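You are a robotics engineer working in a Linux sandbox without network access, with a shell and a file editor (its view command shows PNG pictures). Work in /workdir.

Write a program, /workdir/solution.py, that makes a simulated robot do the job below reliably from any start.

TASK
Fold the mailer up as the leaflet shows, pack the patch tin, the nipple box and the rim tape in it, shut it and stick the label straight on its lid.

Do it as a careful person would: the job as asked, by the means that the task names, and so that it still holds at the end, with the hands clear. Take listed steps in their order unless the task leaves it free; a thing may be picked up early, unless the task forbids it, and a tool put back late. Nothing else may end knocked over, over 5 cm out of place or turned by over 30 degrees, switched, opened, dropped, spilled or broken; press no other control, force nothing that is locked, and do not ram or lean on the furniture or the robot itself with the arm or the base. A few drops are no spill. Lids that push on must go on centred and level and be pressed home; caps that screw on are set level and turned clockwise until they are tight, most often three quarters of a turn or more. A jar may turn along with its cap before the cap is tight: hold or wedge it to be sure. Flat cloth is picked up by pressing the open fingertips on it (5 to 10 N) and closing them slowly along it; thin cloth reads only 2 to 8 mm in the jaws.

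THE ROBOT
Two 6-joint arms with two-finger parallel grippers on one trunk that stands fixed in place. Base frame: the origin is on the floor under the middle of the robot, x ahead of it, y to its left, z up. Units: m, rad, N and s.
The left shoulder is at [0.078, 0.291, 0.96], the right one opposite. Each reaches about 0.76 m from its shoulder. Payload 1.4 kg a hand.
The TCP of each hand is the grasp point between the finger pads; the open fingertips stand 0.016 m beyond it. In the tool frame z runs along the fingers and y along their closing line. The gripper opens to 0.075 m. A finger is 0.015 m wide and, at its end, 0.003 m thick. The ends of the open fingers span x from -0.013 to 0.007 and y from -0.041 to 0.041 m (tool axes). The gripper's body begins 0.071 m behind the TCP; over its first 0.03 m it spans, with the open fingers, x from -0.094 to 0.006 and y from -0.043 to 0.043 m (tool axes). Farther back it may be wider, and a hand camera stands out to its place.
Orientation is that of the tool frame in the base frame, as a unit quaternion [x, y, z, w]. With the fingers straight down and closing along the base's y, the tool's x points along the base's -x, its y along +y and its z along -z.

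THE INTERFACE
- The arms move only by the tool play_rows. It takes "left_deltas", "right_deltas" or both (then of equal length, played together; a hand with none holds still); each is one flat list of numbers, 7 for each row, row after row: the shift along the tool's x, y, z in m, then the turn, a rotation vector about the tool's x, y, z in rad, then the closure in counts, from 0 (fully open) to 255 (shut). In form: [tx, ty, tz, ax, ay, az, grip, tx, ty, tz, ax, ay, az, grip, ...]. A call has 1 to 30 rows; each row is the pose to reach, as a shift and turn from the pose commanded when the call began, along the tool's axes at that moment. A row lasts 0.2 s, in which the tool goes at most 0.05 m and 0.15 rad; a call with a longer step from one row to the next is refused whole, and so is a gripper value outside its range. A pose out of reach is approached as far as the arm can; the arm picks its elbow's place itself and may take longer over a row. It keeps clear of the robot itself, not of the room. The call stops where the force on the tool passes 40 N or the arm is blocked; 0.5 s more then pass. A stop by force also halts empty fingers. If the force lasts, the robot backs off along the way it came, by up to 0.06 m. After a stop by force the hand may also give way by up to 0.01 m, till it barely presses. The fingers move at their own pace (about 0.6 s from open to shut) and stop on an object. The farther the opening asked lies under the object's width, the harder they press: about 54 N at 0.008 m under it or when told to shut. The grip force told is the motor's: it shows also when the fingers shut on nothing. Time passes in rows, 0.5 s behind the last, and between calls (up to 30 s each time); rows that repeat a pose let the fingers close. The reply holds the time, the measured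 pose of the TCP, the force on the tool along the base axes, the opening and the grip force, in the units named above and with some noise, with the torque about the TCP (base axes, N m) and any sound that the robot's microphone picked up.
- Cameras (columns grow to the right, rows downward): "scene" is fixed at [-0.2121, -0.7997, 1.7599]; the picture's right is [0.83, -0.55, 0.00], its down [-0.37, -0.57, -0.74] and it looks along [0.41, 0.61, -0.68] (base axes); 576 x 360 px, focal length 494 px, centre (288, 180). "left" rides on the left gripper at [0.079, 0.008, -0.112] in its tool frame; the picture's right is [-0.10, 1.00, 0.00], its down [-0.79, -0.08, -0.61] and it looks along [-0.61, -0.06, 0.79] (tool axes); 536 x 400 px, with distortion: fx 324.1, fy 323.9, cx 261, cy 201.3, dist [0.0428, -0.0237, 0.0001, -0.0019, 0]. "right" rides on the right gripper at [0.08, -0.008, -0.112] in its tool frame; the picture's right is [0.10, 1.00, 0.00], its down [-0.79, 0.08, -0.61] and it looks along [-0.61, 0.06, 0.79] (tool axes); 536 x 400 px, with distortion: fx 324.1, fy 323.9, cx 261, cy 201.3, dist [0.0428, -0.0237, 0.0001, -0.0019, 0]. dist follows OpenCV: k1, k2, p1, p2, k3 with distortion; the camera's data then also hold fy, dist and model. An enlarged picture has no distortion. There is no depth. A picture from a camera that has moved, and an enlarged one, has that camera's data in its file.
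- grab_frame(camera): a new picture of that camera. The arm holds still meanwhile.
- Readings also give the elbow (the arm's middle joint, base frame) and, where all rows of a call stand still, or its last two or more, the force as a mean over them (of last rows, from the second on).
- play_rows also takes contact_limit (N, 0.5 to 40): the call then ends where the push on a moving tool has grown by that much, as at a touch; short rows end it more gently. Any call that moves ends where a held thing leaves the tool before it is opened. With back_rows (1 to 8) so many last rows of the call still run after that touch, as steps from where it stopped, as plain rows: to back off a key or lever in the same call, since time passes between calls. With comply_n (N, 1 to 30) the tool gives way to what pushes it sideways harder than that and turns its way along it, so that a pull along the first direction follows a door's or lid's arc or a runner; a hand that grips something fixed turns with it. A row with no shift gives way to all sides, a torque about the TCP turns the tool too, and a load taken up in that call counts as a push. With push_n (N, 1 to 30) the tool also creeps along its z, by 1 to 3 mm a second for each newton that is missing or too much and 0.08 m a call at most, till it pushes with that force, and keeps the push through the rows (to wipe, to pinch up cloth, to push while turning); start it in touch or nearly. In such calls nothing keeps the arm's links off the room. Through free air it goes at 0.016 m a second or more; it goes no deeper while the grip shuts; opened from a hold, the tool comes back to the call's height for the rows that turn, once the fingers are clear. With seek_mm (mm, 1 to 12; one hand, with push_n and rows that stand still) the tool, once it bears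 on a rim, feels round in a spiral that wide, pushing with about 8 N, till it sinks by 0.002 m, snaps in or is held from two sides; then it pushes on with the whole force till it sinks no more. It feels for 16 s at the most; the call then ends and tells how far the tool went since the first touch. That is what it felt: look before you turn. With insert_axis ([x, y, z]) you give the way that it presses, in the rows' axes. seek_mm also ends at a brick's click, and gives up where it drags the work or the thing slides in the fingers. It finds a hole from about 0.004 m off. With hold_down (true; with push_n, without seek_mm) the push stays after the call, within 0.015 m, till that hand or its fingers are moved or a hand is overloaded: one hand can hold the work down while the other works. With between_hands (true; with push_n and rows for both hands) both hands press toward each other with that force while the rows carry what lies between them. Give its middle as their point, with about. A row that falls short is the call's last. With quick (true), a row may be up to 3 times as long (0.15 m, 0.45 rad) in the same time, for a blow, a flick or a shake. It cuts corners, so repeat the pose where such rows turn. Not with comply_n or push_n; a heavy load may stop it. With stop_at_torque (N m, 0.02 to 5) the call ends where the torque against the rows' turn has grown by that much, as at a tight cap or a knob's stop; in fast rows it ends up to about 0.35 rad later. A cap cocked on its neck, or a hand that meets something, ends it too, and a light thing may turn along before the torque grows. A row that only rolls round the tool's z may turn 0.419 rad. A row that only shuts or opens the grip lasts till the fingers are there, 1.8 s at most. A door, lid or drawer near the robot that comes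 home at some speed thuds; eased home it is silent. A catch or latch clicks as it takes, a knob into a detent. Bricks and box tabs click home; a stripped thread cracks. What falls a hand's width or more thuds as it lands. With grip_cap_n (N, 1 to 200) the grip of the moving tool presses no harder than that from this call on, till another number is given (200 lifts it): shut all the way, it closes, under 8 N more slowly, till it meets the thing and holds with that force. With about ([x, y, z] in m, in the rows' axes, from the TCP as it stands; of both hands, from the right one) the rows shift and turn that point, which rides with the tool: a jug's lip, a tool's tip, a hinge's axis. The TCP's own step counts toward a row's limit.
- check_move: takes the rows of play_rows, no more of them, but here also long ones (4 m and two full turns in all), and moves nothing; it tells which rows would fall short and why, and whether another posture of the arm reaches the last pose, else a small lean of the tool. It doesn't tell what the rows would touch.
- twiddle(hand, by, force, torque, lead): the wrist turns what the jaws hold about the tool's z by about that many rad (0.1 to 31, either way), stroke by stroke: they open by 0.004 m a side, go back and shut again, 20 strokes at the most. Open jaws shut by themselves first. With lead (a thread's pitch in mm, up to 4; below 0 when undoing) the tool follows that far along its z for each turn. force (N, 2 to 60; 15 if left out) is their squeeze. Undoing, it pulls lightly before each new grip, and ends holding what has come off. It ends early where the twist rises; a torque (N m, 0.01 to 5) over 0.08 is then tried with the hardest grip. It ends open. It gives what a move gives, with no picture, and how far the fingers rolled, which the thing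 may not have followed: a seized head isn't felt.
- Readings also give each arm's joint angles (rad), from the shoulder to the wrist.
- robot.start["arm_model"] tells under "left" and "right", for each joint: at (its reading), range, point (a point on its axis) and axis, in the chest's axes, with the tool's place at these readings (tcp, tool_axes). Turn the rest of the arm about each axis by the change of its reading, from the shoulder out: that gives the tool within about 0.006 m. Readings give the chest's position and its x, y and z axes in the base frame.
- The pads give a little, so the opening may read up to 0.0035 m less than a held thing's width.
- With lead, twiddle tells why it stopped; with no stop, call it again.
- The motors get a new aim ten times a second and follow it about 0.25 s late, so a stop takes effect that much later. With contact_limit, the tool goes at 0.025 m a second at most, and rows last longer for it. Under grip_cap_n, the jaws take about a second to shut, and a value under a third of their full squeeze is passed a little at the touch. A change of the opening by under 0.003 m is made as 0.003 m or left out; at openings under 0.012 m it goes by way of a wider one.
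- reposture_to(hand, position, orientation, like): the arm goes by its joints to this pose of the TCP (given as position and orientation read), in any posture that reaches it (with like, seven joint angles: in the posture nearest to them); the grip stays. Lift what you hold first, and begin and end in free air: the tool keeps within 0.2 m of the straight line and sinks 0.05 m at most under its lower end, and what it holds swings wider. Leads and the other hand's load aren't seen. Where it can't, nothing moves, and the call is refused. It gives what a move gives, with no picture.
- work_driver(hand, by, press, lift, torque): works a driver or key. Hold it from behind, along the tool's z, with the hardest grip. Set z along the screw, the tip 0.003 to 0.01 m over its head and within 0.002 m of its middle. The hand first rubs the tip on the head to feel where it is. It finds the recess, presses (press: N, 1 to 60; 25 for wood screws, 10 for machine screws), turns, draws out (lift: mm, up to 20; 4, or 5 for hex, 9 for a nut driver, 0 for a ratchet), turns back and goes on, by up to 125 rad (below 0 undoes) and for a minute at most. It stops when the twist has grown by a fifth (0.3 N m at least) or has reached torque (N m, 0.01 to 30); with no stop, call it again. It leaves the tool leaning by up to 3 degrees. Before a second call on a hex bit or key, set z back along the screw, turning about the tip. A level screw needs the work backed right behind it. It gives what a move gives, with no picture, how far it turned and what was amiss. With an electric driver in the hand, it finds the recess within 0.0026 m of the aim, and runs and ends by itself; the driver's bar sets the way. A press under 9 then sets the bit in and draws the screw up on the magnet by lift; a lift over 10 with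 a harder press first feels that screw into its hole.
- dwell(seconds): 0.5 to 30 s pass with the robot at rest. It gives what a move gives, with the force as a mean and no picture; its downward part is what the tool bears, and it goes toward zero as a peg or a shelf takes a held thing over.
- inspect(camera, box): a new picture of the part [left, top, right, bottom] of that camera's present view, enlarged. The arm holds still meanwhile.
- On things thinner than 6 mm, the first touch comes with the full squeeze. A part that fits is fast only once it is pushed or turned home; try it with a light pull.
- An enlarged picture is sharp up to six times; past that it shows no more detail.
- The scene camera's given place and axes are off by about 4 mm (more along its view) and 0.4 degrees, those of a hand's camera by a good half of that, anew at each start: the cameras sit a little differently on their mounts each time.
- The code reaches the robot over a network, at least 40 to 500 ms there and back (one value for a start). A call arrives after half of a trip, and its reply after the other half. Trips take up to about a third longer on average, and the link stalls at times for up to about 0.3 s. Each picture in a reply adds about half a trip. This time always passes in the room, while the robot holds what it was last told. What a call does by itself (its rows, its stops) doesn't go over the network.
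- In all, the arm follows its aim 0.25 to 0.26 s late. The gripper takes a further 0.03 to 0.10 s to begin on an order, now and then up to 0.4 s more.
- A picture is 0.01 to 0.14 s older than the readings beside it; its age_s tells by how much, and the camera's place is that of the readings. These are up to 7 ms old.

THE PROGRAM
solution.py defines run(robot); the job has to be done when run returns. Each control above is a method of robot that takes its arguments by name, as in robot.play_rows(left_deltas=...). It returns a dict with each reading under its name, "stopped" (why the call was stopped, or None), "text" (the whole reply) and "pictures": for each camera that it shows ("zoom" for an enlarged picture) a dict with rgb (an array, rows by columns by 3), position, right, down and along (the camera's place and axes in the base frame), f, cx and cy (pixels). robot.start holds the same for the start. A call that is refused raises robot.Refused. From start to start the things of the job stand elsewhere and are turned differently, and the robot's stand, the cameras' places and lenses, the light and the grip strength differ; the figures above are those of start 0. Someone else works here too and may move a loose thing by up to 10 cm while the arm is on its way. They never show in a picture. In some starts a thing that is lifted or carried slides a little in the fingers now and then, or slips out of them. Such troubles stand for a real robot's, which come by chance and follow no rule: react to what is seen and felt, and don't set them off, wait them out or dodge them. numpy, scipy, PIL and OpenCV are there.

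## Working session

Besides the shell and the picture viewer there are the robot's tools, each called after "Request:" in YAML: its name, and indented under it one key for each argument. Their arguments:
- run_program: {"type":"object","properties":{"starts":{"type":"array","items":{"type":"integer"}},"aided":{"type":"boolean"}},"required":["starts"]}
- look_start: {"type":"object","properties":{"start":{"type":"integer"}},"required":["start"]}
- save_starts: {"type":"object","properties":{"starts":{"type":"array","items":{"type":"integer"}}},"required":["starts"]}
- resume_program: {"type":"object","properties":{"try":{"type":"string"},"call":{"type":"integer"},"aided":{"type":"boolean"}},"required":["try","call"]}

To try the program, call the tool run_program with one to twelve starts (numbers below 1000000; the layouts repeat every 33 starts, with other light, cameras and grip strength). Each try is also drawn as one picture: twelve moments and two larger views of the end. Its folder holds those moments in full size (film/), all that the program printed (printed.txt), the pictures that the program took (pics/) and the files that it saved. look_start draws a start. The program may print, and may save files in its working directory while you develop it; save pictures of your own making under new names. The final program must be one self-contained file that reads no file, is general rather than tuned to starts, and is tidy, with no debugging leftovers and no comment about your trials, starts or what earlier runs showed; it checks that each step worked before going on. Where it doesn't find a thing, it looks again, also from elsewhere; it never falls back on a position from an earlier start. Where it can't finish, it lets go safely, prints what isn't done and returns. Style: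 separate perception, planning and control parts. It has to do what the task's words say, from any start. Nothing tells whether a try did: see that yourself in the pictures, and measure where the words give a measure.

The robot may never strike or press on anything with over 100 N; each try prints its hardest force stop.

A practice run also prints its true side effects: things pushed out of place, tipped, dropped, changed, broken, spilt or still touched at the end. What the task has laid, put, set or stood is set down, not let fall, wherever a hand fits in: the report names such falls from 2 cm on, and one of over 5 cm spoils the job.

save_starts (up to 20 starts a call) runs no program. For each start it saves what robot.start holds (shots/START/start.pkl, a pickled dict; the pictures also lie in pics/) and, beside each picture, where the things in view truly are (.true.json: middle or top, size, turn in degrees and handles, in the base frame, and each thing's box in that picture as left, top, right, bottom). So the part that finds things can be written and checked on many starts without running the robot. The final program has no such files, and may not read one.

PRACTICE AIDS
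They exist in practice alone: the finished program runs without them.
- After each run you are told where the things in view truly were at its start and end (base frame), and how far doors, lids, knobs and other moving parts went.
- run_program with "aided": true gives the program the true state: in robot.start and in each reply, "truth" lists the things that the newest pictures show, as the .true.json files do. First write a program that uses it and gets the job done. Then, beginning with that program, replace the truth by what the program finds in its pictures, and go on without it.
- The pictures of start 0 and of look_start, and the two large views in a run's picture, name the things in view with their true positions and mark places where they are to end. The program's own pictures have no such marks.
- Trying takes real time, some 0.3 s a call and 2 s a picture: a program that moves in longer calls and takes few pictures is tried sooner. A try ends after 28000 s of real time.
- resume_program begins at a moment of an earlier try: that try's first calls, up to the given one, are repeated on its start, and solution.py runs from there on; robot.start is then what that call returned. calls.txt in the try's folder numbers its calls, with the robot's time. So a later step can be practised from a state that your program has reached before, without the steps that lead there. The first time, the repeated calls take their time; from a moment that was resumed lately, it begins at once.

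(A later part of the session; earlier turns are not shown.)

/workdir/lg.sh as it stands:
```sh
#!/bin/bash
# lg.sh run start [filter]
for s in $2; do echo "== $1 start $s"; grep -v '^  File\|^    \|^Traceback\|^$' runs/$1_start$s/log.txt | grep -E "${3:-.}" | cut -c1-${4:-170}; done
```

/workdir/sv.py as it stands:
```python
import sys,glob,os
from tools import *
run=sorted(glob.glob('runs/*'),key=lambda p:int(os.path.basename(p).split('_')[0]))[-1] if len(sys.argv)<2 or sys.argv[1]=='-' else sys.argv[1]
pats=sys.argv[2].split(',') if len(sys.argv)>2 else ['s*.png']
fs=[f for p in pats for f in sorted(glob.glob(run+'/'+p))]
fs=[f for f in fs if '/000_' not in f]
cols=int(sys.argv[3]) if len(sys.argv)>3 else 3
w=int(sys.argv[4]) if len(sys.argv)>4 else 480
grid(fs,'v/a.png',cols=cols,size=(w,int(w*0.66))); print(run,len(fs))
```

Request:
resume_program:
  try: "039_start15"
  call: 40
  aided: true

```text
start 15: the program ran to its end; ended at 93 s after 29 calls; force stops 0; side effects: post label is still touched; picture: runs/053_start15/film.png
truly, at the start (base frame, m): mailer middle [0.409, -0.049, 0.731], turned -115.0 degrees; patch tin middle [0.408, -0.476, 0.742], turned -153.0 degrees; mailer inside top [0.413, -0.051, 0.733], turned -115.0 degrees; nipple box middle [0.379, -0.41, 0.742], turned -162.0 degrees; rim tape middle [0.354, -0.34, 0.742], turned -157.0 degrees; label middle [0.332, 0.328, 0.805], turned -93.0 degrees; blue nipple driver middle [0.412, 0.49, 0.796], turned -90.0 degrees; label feeder middle [0.369, 0.326, 0.767], turned -93.0 degrees; driver holder middle [0.41, 0.49, 0.753], turned -90.0 degrees; mailer right inner wall middle [0.323, -0.234, 0.731], turned to 0.0 degrees (shut 90.0, open 0.0); spares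 tray middle [0.38, -0.407, 0.736], turned -157.0 degrees; mailer right wall top middle [0.339, -0.199, 0.731], turned to 0.0 degrees (shut 90.0, open 0.0); plug rack middle [0.285, 0.53, 0.741], turned -90.0 degrees; mailer right outer wall middle [0.356, -0.163, 0.731], turned to -0.0 degrees (shut 90.0, open 0.0); mailer right back ear middle [0.446, -0.188, 0.731], turned to 0.0 degrees (shut 90.0, open 0.0); mailer right front ear middle [0.28, -0.11, 0.731], turned to -0.0 degrees (shut 90.0, open 0.0)
truly, at the end (base frame, m): mailer middle [0.409, -0.049, 0.731], turned -115.0 degrees; patch tin middle [0.408, -0.476, 0.742], turned -153.0 degrees; mailer inside top [0.413, -0.051, 0.733], turned -115.0 degrees; nipple box middle [0.379, -0.41, 0.742], turned -162.0 degrees; rim tape middle [0.354, -0.34, 0.742], turned -157.0 degrees; label middle [0.331, 0.334, 0.85], turned -90.0 degrees; label feeder middle [0.342, 0.334, 0.794], turned -90.0 degrees; mailer left front ear middle [0.373, 0.089, 0.731], turned to -0.0 degrees (shut 90.0, open 0.0); rim plug middle [0.303, 0.476, 0.752], turned -90.0 degrees; rim plug middle [0.267, 0.476, 0.752], turned -90.0 degrees; blue nipple driver middle [0.412, 0.49, 0.796], turned -90.0 degrees; rim plug middle [0.303, 0.512, 0.752], turned -90.0 degrees; rim plug middle [0.267, 0.512, 0.752], turned -90.0 degrees; driver holder middle [0.41, 0.49, 0.753], turned -90.0 degrees; plug rack middle [0.285, 0.53, 0.741], turned -90.0 degrees; mailer left inner wall middle [0.496, 0.136, 0.731], turned to 0.0 degrees (shut 90.0, open 0.0)
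truly, parts that move: mailer right inner wall turns from 90 (shut) to 0 (open) degrees: 0 at the start, 0 to 0 on the way, 0 at the end; mailer right wall top turns from 90 (shut) to 0 (open) degrees: 0 at the start, 0 to 0 on the way, 0 at the end; mailer right outer wall turns from 90 (shut) to 0 (open) degrees: -0 at the start, -0 to -0 on the way, -0 at the end; mailer right back ear turns from 90 (shut) to 0 (open) degrees: 0 at the start, 0 to 0 on the way, 0 at the end; mailer right front ear turns from 90 (shut) to 0 (open) degrees: -0 at the start, -0 to -0 on the way, -0 at the end; mailer left front ear turns from 90 (shut) to 0 (open) degrees: -0 at the start, -0 to -0 on the way, -0 at the end; mailer left wall top turns from 90 (shut) to 0 (open) degrees: 0 at the start, 0 to 0 on the way, 0 at the end; mailer left outer wall turns from 90 (shut) to 0 (open) degrees: -0 at the start, -0 to -0 on the way, -0 at the end
real 50 s, cpu 1 s
```

Request:
resume_program:
  try: "051_start15"
  call: 568
  aided: true

```text
start 15: the program ran to its end; ended at 1158 s after 36 calls; force stops 0; side effects: none; picture: runs/054_start15/film.png
truly, at the start (base frame, m): mailer middle [0.409, -0.049, 0.731], turned -115.0 degrees; patch tin middle [0.408, -0.476, 0.742], turned -153.0 degrees; mailer inside top [0.413, -0.051, 0.733], turned -115.0 degrees; nipple box middle [0.379, -0.41, 0.742], turned -162.0 degrees; rim tape middle [0.354, -0.34, 0.742], turned -157.0 degrees; label middle [0.332, 0.328, 0.805], turned -93.0 degrees; blue nipple driver middle [0.412, 0.49, 0.796], turned -90.0 degrees; label feeder middle [0.369, 0.326, 0.767], turned -93.0 degrees; driver holder middle [0.41, 0.49, 0.753], turned -90.0 degrees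; mailer right inner wall middle [0.323, -0.234, 0.731], turned to 0.0 degrees (shut 90.0, open 0.0); spares tray middle [0.38, -0.407, 0.736], turned -157.0 degrees; mailer right wall top middle [0.339, -0.199, 0.731], turned to 0.0 degrees (shut 90.0, open 0.0); plug rack middle [0.285, 0.53, 0.741], turned -90.0 degrees; mailer right outer wall middle [0.356, -0.163, 0.731], turned to -0.0 degrees (shut 90.0, open 0.0); mailer right back ear middle [0.446, -0.188, 0.731], turned to 0.0 degrees (shut 90.0, open 0.0); mailer right front ear middle [0.28, -0.11, 0.731], turned to -0.0 degrees (shut 90.0, open 0.0)
truly, at the end (base frame, m): mailer middle [0.312, -0.167, 0.731], turned -39.0 degrees; patch tin middle [0.288, -0.123, 0.741], turned -131.0 degrees; mailer inside top [0.314, -0.164, 0.733], turned -39.0 degrees; nipple box middle [0.313, -0.205, 0.741], turned -40.0 degrees; rim tape middle [0.347, -0.162, 0.741], turned -179.0 degrees; label middle [0.332, 0.328, 0.805], turned -93.0 degrees; mailer tuck flap middle [0.299, -0.182, 0.905], turned to 66.6 degrees (shut 90.0, open 0.0); mailer right lid wing middle [0.378, -0.208, 0.844], turned to 88.6 degrees (shut 90.0, open 0.0); mailer right wall top middle [0.378, -0.221, 0.805], turned to 78.8 degrees (shut 90.0, open 0.0); mailer lid middle [0.334, -0.139, 0.855], turned to 23.4 degrees (shut 90.0, open 0.0); mailer right front ear middle [0.358, -0.245, 0.767], turned to 89.5 degrees (shut 90.0, open 0.0); mailer right inner wall middle [0.375, -0.218, 0.77], turned to 100.5 degrees (shut 90.0, open 0.0); mailer right outer wall middle [0.38, -0.223, 0.768], turned to 89.7 degrees (shut 90.0, open 0.0); mailer front wall middle [0.276, -0.211, 0.768], turned to 89.5 degrees (shut 90.0, open 0.0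); label feeder middle [0.369, 0.326, 0.767], turned -93.0 degrees; mailer left lid wing middle [0.258, -0.11, 0.844], turned to 89.6 degrees (shut 90.0, open 0.0)
truly, parts that move: mailer right inner wall turns from 90 (shut) to 0 (open) degrees: 0 at the start, 0 to 100.8 on the way, 100.5 at the end; mailer right wall top turns from 90 (shut) to 0 (open) degrees: 0 at the start, 0 to 78.8 on the way, 78.8 at the end; mailer right outer wall turns from 90 (shut) to 0 (open) degrees: -0 at the start, -0 to 89.7 on the way, 89.7 at the end; mailer right back ear turns from 90 (shut) to 0 (open) degrees: 0 at the start, 0 to 89.5 on the way, 89.5 at the end; mailer right front ear turns from 90 (shut) to 0 (open) degrees: -0 at the start, -0 to 89.5 on the way, 89.5 at the end; mailer right lid wing turns from 90 (shut) to 0 (open) degrees: 0.2 at the start, 0.2 to 153.7 on the way, 88.6 at the end; mailer left lid wing turns from 90 (shut) to 0 (open) degrees: -0.8 at the start, -0.8 to 155.6 on the way, 89.6 at the end; mailer tuck flap turns from 90 (shut) to 0 (open) degrees: -0.2 at the start, -0.2 to 134 on the way, 66.6 at the end
real 110 s, cpu 14 s
```

```bash
cd /workdir && ./lg.sh 053 15 . 200 | uniq; ./lg.sh 054 15 . 200 | sed 's/ \(fe\|be\|o\|t\|i\)[LR]=[0-9]*//g; s/ \(front\|back\)=[0-9]*//g' | cut -c1-150; python3 sv.py runs/054_start15 's0[3-9]*.png,s1[0-2]*.png' 5 380; cp v/a.png v/b.png; python3 sv.py runs/053_start15 's*.png' 4 480
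```

```text
== 053 start 15
from /workdir/runs/039_start15/cal.pkl
left None [45, -0.0, 6, -0.84] room 8
  [42] in l tip [-290.5 -285.1   93.8] aim-at [-0.6  0.2 -0.3] F [0.5 1.2 1.6] w 35.9 sq 0
  [46] over l tip [-296.4 -261.2   69.2] aim-at [-0.6  0.5 -0.4] F [ 0.4 -1.5  1.5] w 35.9 sq 0
  [50] shut l tip [-295.4 -262.4   78.3] aim-at [-2.3  3.6  2.6] F [  1.1 -13.5   9. ] w 6.2 sq 22
  [53] up1 l tip [-297.9 -259.3   91.5] aim-at [-2.1  6.   7.4] F [ -1.3   5.1 -12. ] w 0.4 sq 37
  [56] up2 l tip [-296.5 -263.1   99.7] aim-at [-5.8 15.4 17.2] F [ -2.4   3.4 -15.2] w 0.4 sq 37
  [59] up3 l tip [-298.5 -259.2  115.7] aim-at [-6.1 17.1 19.2] F [  0.7   1.4 -15.5] w 0.4 sq 36
  [62] up4 l tip [-301.8 -256.2  130.6] aim-at [-5.1 19.6 22.2] F [ -2.2   2.5 -15.8] w 0.4 sq 37
  [65] up5 l tip [-303.4 -254.   143.7] aim-at [-5.7 23.  27.1] F [ -0.4   1.5 -17.8] w 0.4 sq 37
SAVED peeled after call 69 t=92
== 054 start 15
from /workdir/runs/051_start15/flap.pkl
tuck right lid [-0.0, 9, -0.506] room 11 
  [570] over r tip [ -0.4  53.  207.7] aim-at [ 0.4  1.2 -0.4] F [0.4 3.  1.5] w 74.9 sq 0
  [571] over: true flap=61 wR=89 wL=90 at 379.9,-116.4,-0.5 
  [572] over r tip [  0.1  22.4 188.2] aim-at [ 1.1 -2.  -0.9] F [-0.8  3.4  2.1] w 60.5 sq 0
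  [573] over: true lid=10 flap=73 wR=89 wL=90 at 379.9,-116.3,-0.6 
  [574] over r tip [  0.6   8.6 167. ] aim-at [ 1.5 -1.1 -1.7] F [-0.7  3.1  2.2] w 60.5 sq 0
  [575] over: true lid=18 flap=88 wR=89 wL=90 at 379.9,-116.3,-0.6 
  [576] over r tip [  1.1   2.2 146.5] aim-at [ 1.9  2.6 -2.7] F [ 0.1 -0.2  4.9] w 57.7 sq 0
  [577] over: true lid=26 flap=104 wR=89 wL=90 at 379.9,-116.3,-0.6 
  [578] over r tip [  1.6   1.  131. ] aim-at [ 1.1  6.2 -2. ] F [ 0.8 -1.1  3.9] w 53.8 sq 1
  [579] over: true lid=27 flap=117 wR=89 wL=90 at 380.1,-116.3,-0.6 
  [580] over r tip [ -0.2   6.8 121.1] aim-at [ 1.9  1.3 -2.6] F [0.5 0.9 3.4] w 47.2 sq 1
  [581] over: true lid=26 flap=132 wR=89 wL=90 at 379.6,-116.3,-0.4 
  [582] over r tip [ -2.    1.  108.2] aim-at [ 2.4 -6.4 -3.4] F [0.6 1.3 3.1] w 50.7 sq 2
  [583] over: true lid=34 flap=134 wR=89 wL=90 at 379.1,-116.2,-0.7 
  [584] over r tip [-2.7 -7.  93.6] aim-at [  2.8 -10.5  -6.3] F [0.8 1.1 4.1] w 53.0 sq 3
  [585] over: true lid=46 flap=133 wR=89 wL=90 at 377.1,-116.0,-0.8 
  [586] shut r tip [ -5.7 -10.5  98.6] aim-at [  5.7 -19.4  -9.8] F [0.3 2.4 4.9] w 74.9 sq 1
  [587] shut: true lid=28 flap=98 wR=89 wL=90 at 372.9,-113.8,-1.3 
  [588] shut r tip [-6.2  2.8 98.1] aim-at [  6.2 -37.2 -15. ] F [ 5.8 -1.4 16. ] w 74.9 sq 0
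  [589] shut: true lid=36 flap=99 wR=89 wL=90 at 382.2,-114.0,-1.1 
  [590] shut r tip [-6.5 16.7 90.8] aim-at [  6.5 -52.8 -15.7] F [ 5.7  1.9 18.1] w 74.9 sq 0
  [591] shut: true lid=49 flap=99 wR=89 wL=90 at 392.9,-113.1,-0.9 
  [592] press r tip [-5.8 16.9 87.9] aim-at [ 11.8 -57.8 -18.4] F [ 3.3  2.6 18.6] w 75.3 sq 1
  [593] press: true lid=50 flap=99 wR=89 wL=90 at 392.9,-113.1,-0.9 
  [594] press r tip [-5.1 16.2 85. ] aim-at [ 17.1 -61.8 -20.8] F [ 2.4  1.3 21.6] w 75.3 sq 1
  [595] press: true lid=51 flap=99 wR=89 wL=90 at 392.6,-113.1,-0.9 
  [596] press r tip [-4.6 17.4 81.7] aim-at [ 25.8 -70.3 -25. ] F [ 2.5  1.6 25.4] w 75.3 sq 1
  [597] press: true lid=54 flap=99 wR=89 wL=90 at 391.8,-113.1,-0.7 
[603] t=1147 s15: at 354.5,-93.2,4.9 lid=101 flap=90 wR=89 wL=90 0.15 WRONG flap=67 lid=23
SAVED tucked after call 604 t=1147
runs/054_start15 10
runs/053_start15 18
```

View /workdir/v/a.png

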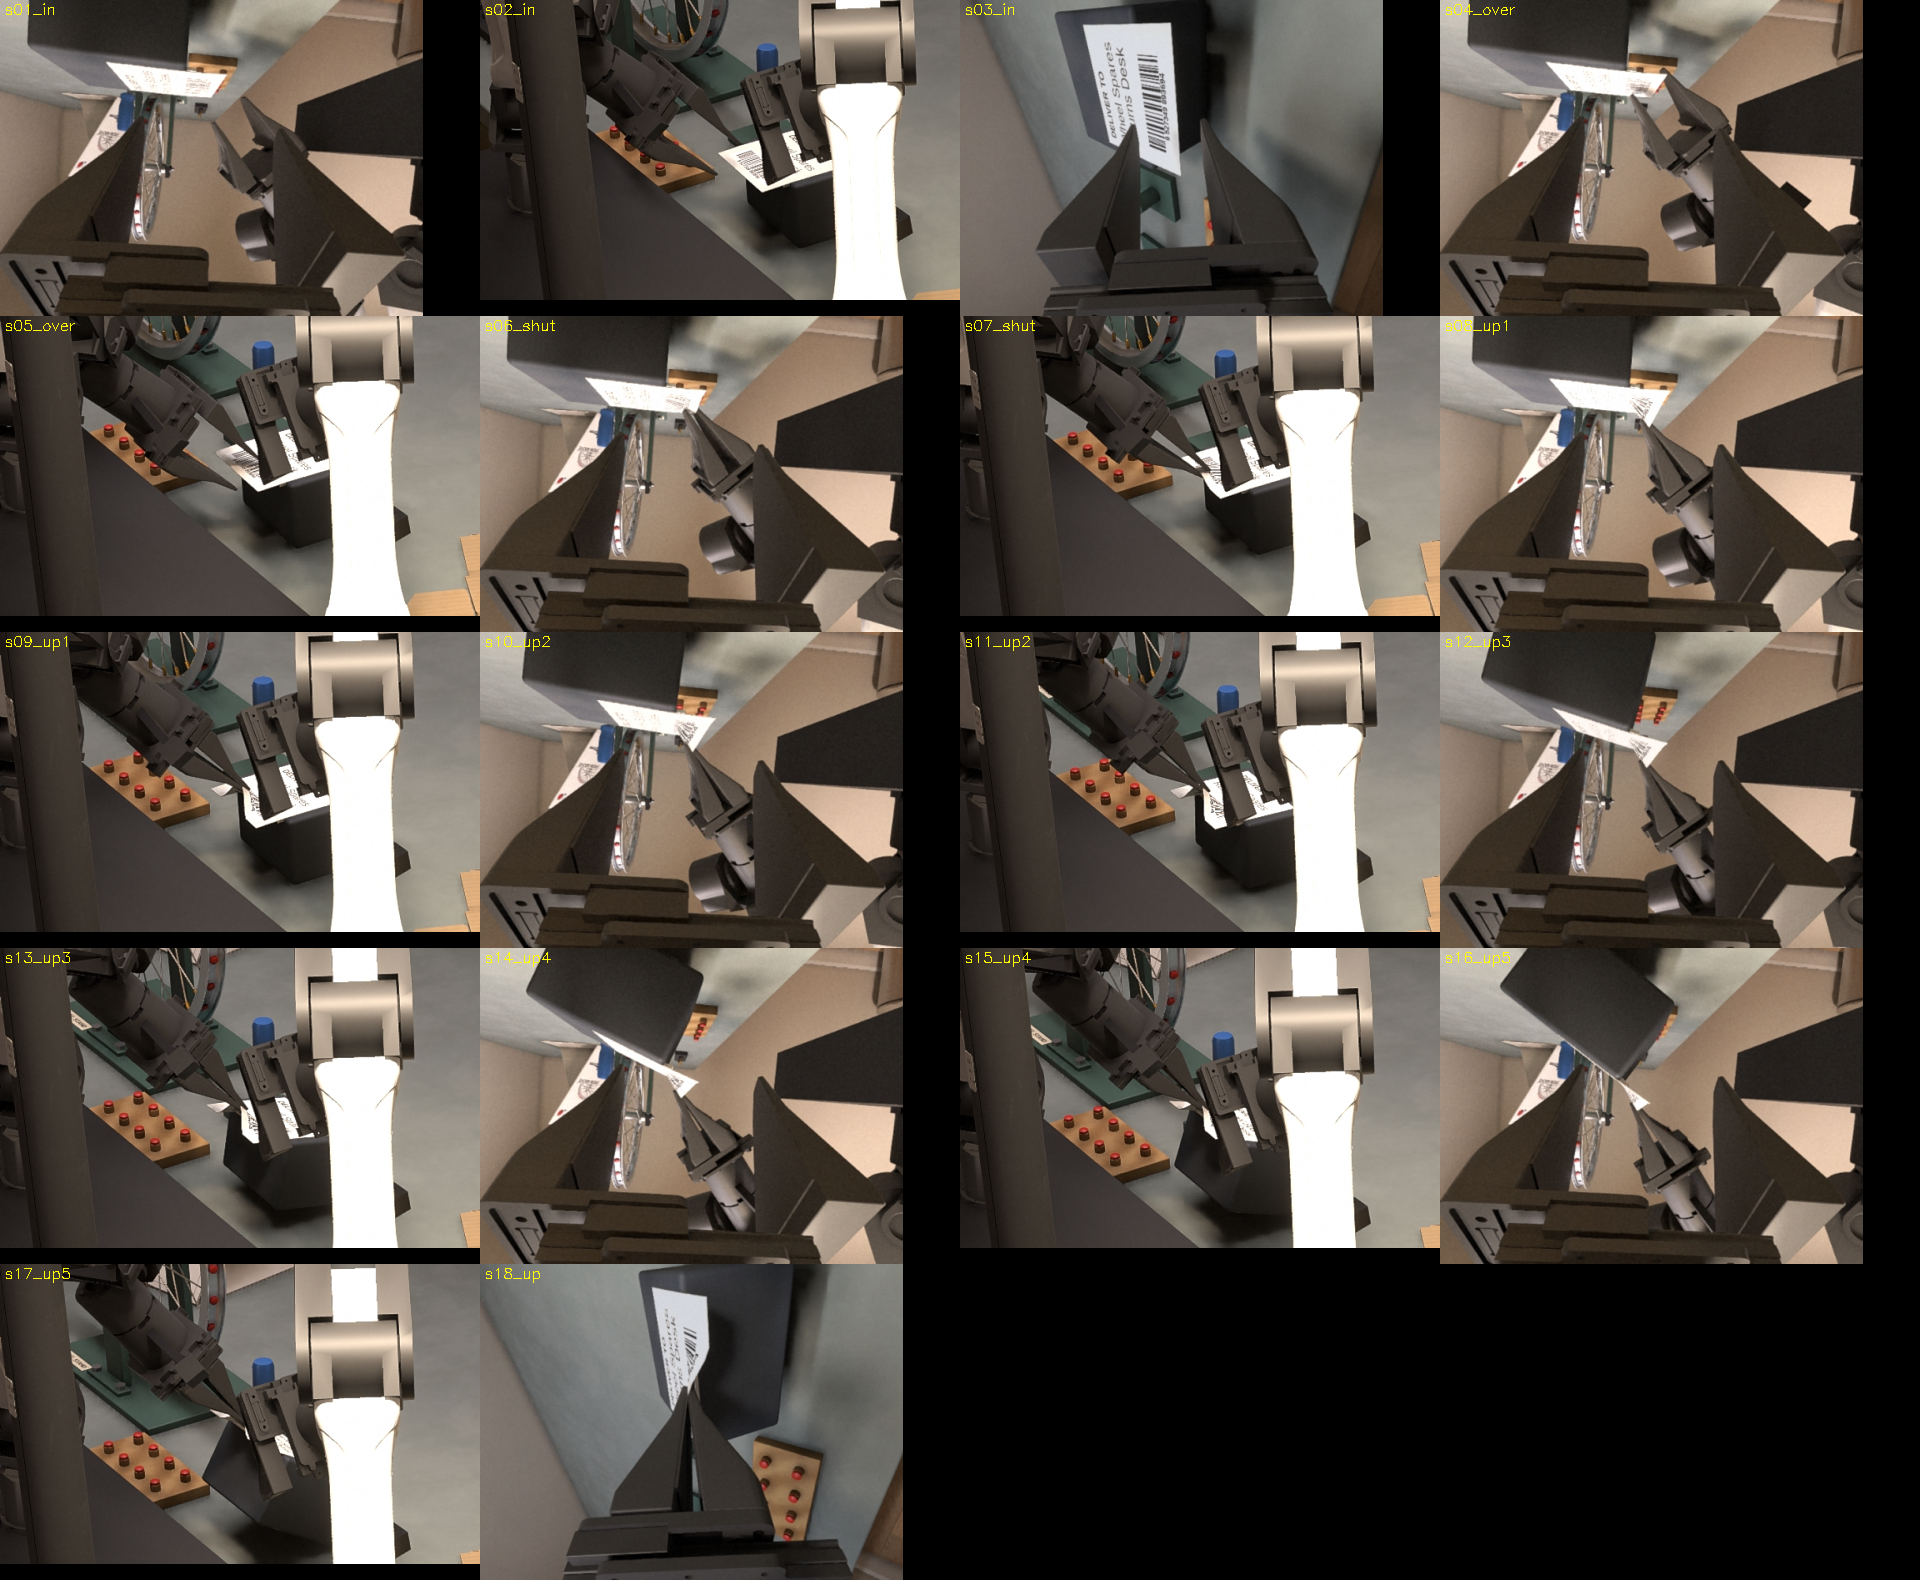

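View /workdir/v/b.png

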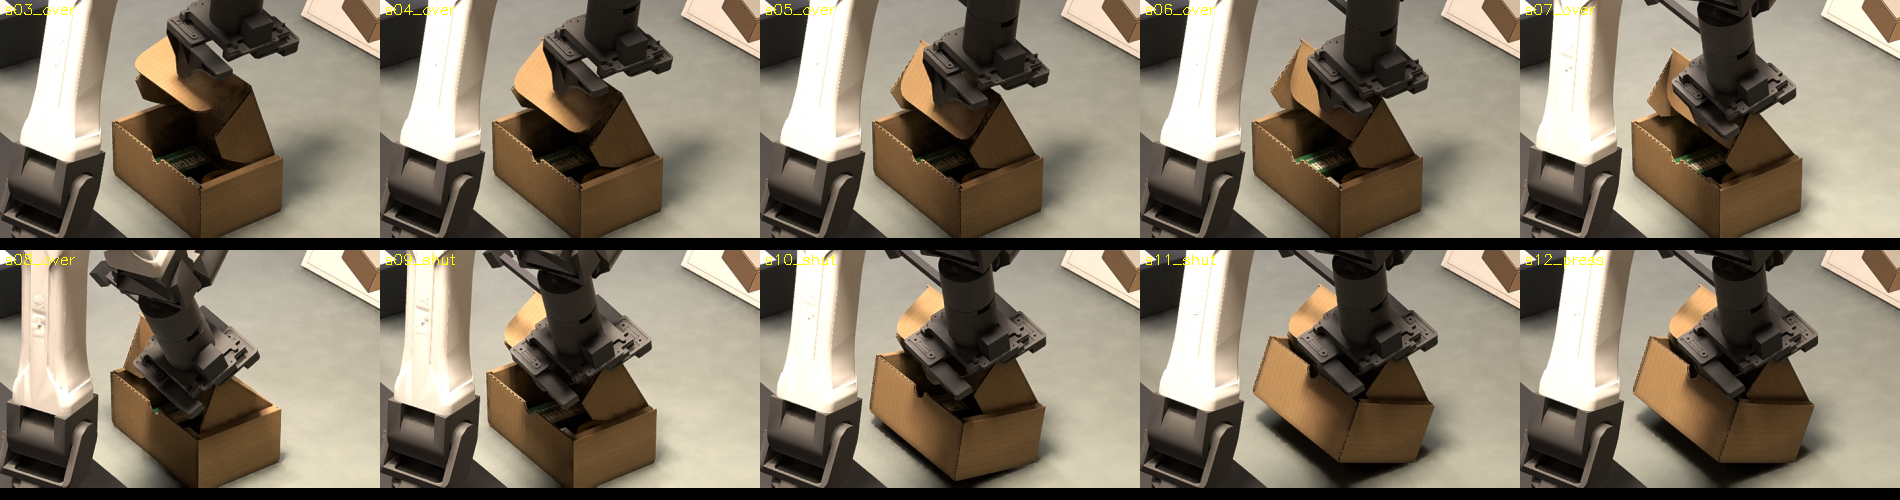

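```bash
cd /workdir && python3 - <<'EOF'
import cv2,glob,numpy as np
def c(n,box):
    im=cv2.imread(glob.glob(f'runs/053_start15/s{n:02d}_*.png')[0]); x,y,w,h=box
    return cv2.resize(im[y:y+h,x:x+w],(600,420),interpolation=cv2.INTER_CUBIC)
ims=[c(5,(220,120,200,140)),c(7,(220,120,200,140)),c(9,(220,120,200,140)),c(6,(120,40,200,140)),c(8,(120,40,200,140)),c(10,(120,40,200,140)),c(11,(220,120,200,140)),c(12,(120,50,200,140)),c(3,(100,0,330,231))]
cv2.imwrite('v/a.png',np.vstack([np.hstack(ims[i:i+3]) for i in (0,3,6)]))
EOF
grep -a "label\|in \[" runs/053_start15/log.txt | head; grep -a '^    ' runs/053_start15/log.txt | uniq
```

```text
    in [([0.332, 0.328, 0.805], [0.1, 0.092, 0.0], -93.0, 0, [0.804, 0.806])]
    in [([0.332, 0.328, 0.805], [0.1, 0.092, 0.0], -93.0, 0, [0.804, 0.806])]
    in [([0.332, 0.328, 0.805], [0.1, 0.092, 0.0], -93.0, 0, [0.804, 0.806])]
    in [([0.332, 0.328, 0.805], [0.1, 0.092, 0.0], -93.0, 0, [0.804, 0.806])]
    over [([0.332, 0.328, 0.805], [0.1, 0.092, 0.0], -93.0, 0, [0.804, 0.806])]
    shut [([0.332, 0.328, 0.809], [0.1, 0.092, 0.0], -93.0, 0, [0.804, 0.814])]
    up1 [([0.33, 0.328, 0.816], [0.1, 0.092, 0.0], -92.0, 0, [0.804, 0.829])]
    up2 [([0.324, 0.329, 0.822], [0.1, 0.092, 0.0], -92.0, 3, [0.808, 0.837])]
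    up2 [([0.323, 0.329, 0.822], [0.1, 0.092, 0.0], -92.0, 3, [0.808, 0.836])]
    up3 [([0.327, 0.33, 0.833], [0.1, 0.092, 0.0], -91.0, 12, [0.814, 0.852])]
    up4 [([0.331, 0.332, 0.842], [0.1, 0.092, 0.0], -91.0, 22, [0.818, 0.866])]
    up5 [([0.331, 0.334, 0.85], [0.1, 0.092, 0.0], -90.0, 33, [0.82, 0.879])]
    up [([0.331, 0.334, 0.85], [0.1, 0.092, 0.0], -90.0, 33, [0.82, 0.879])]
```

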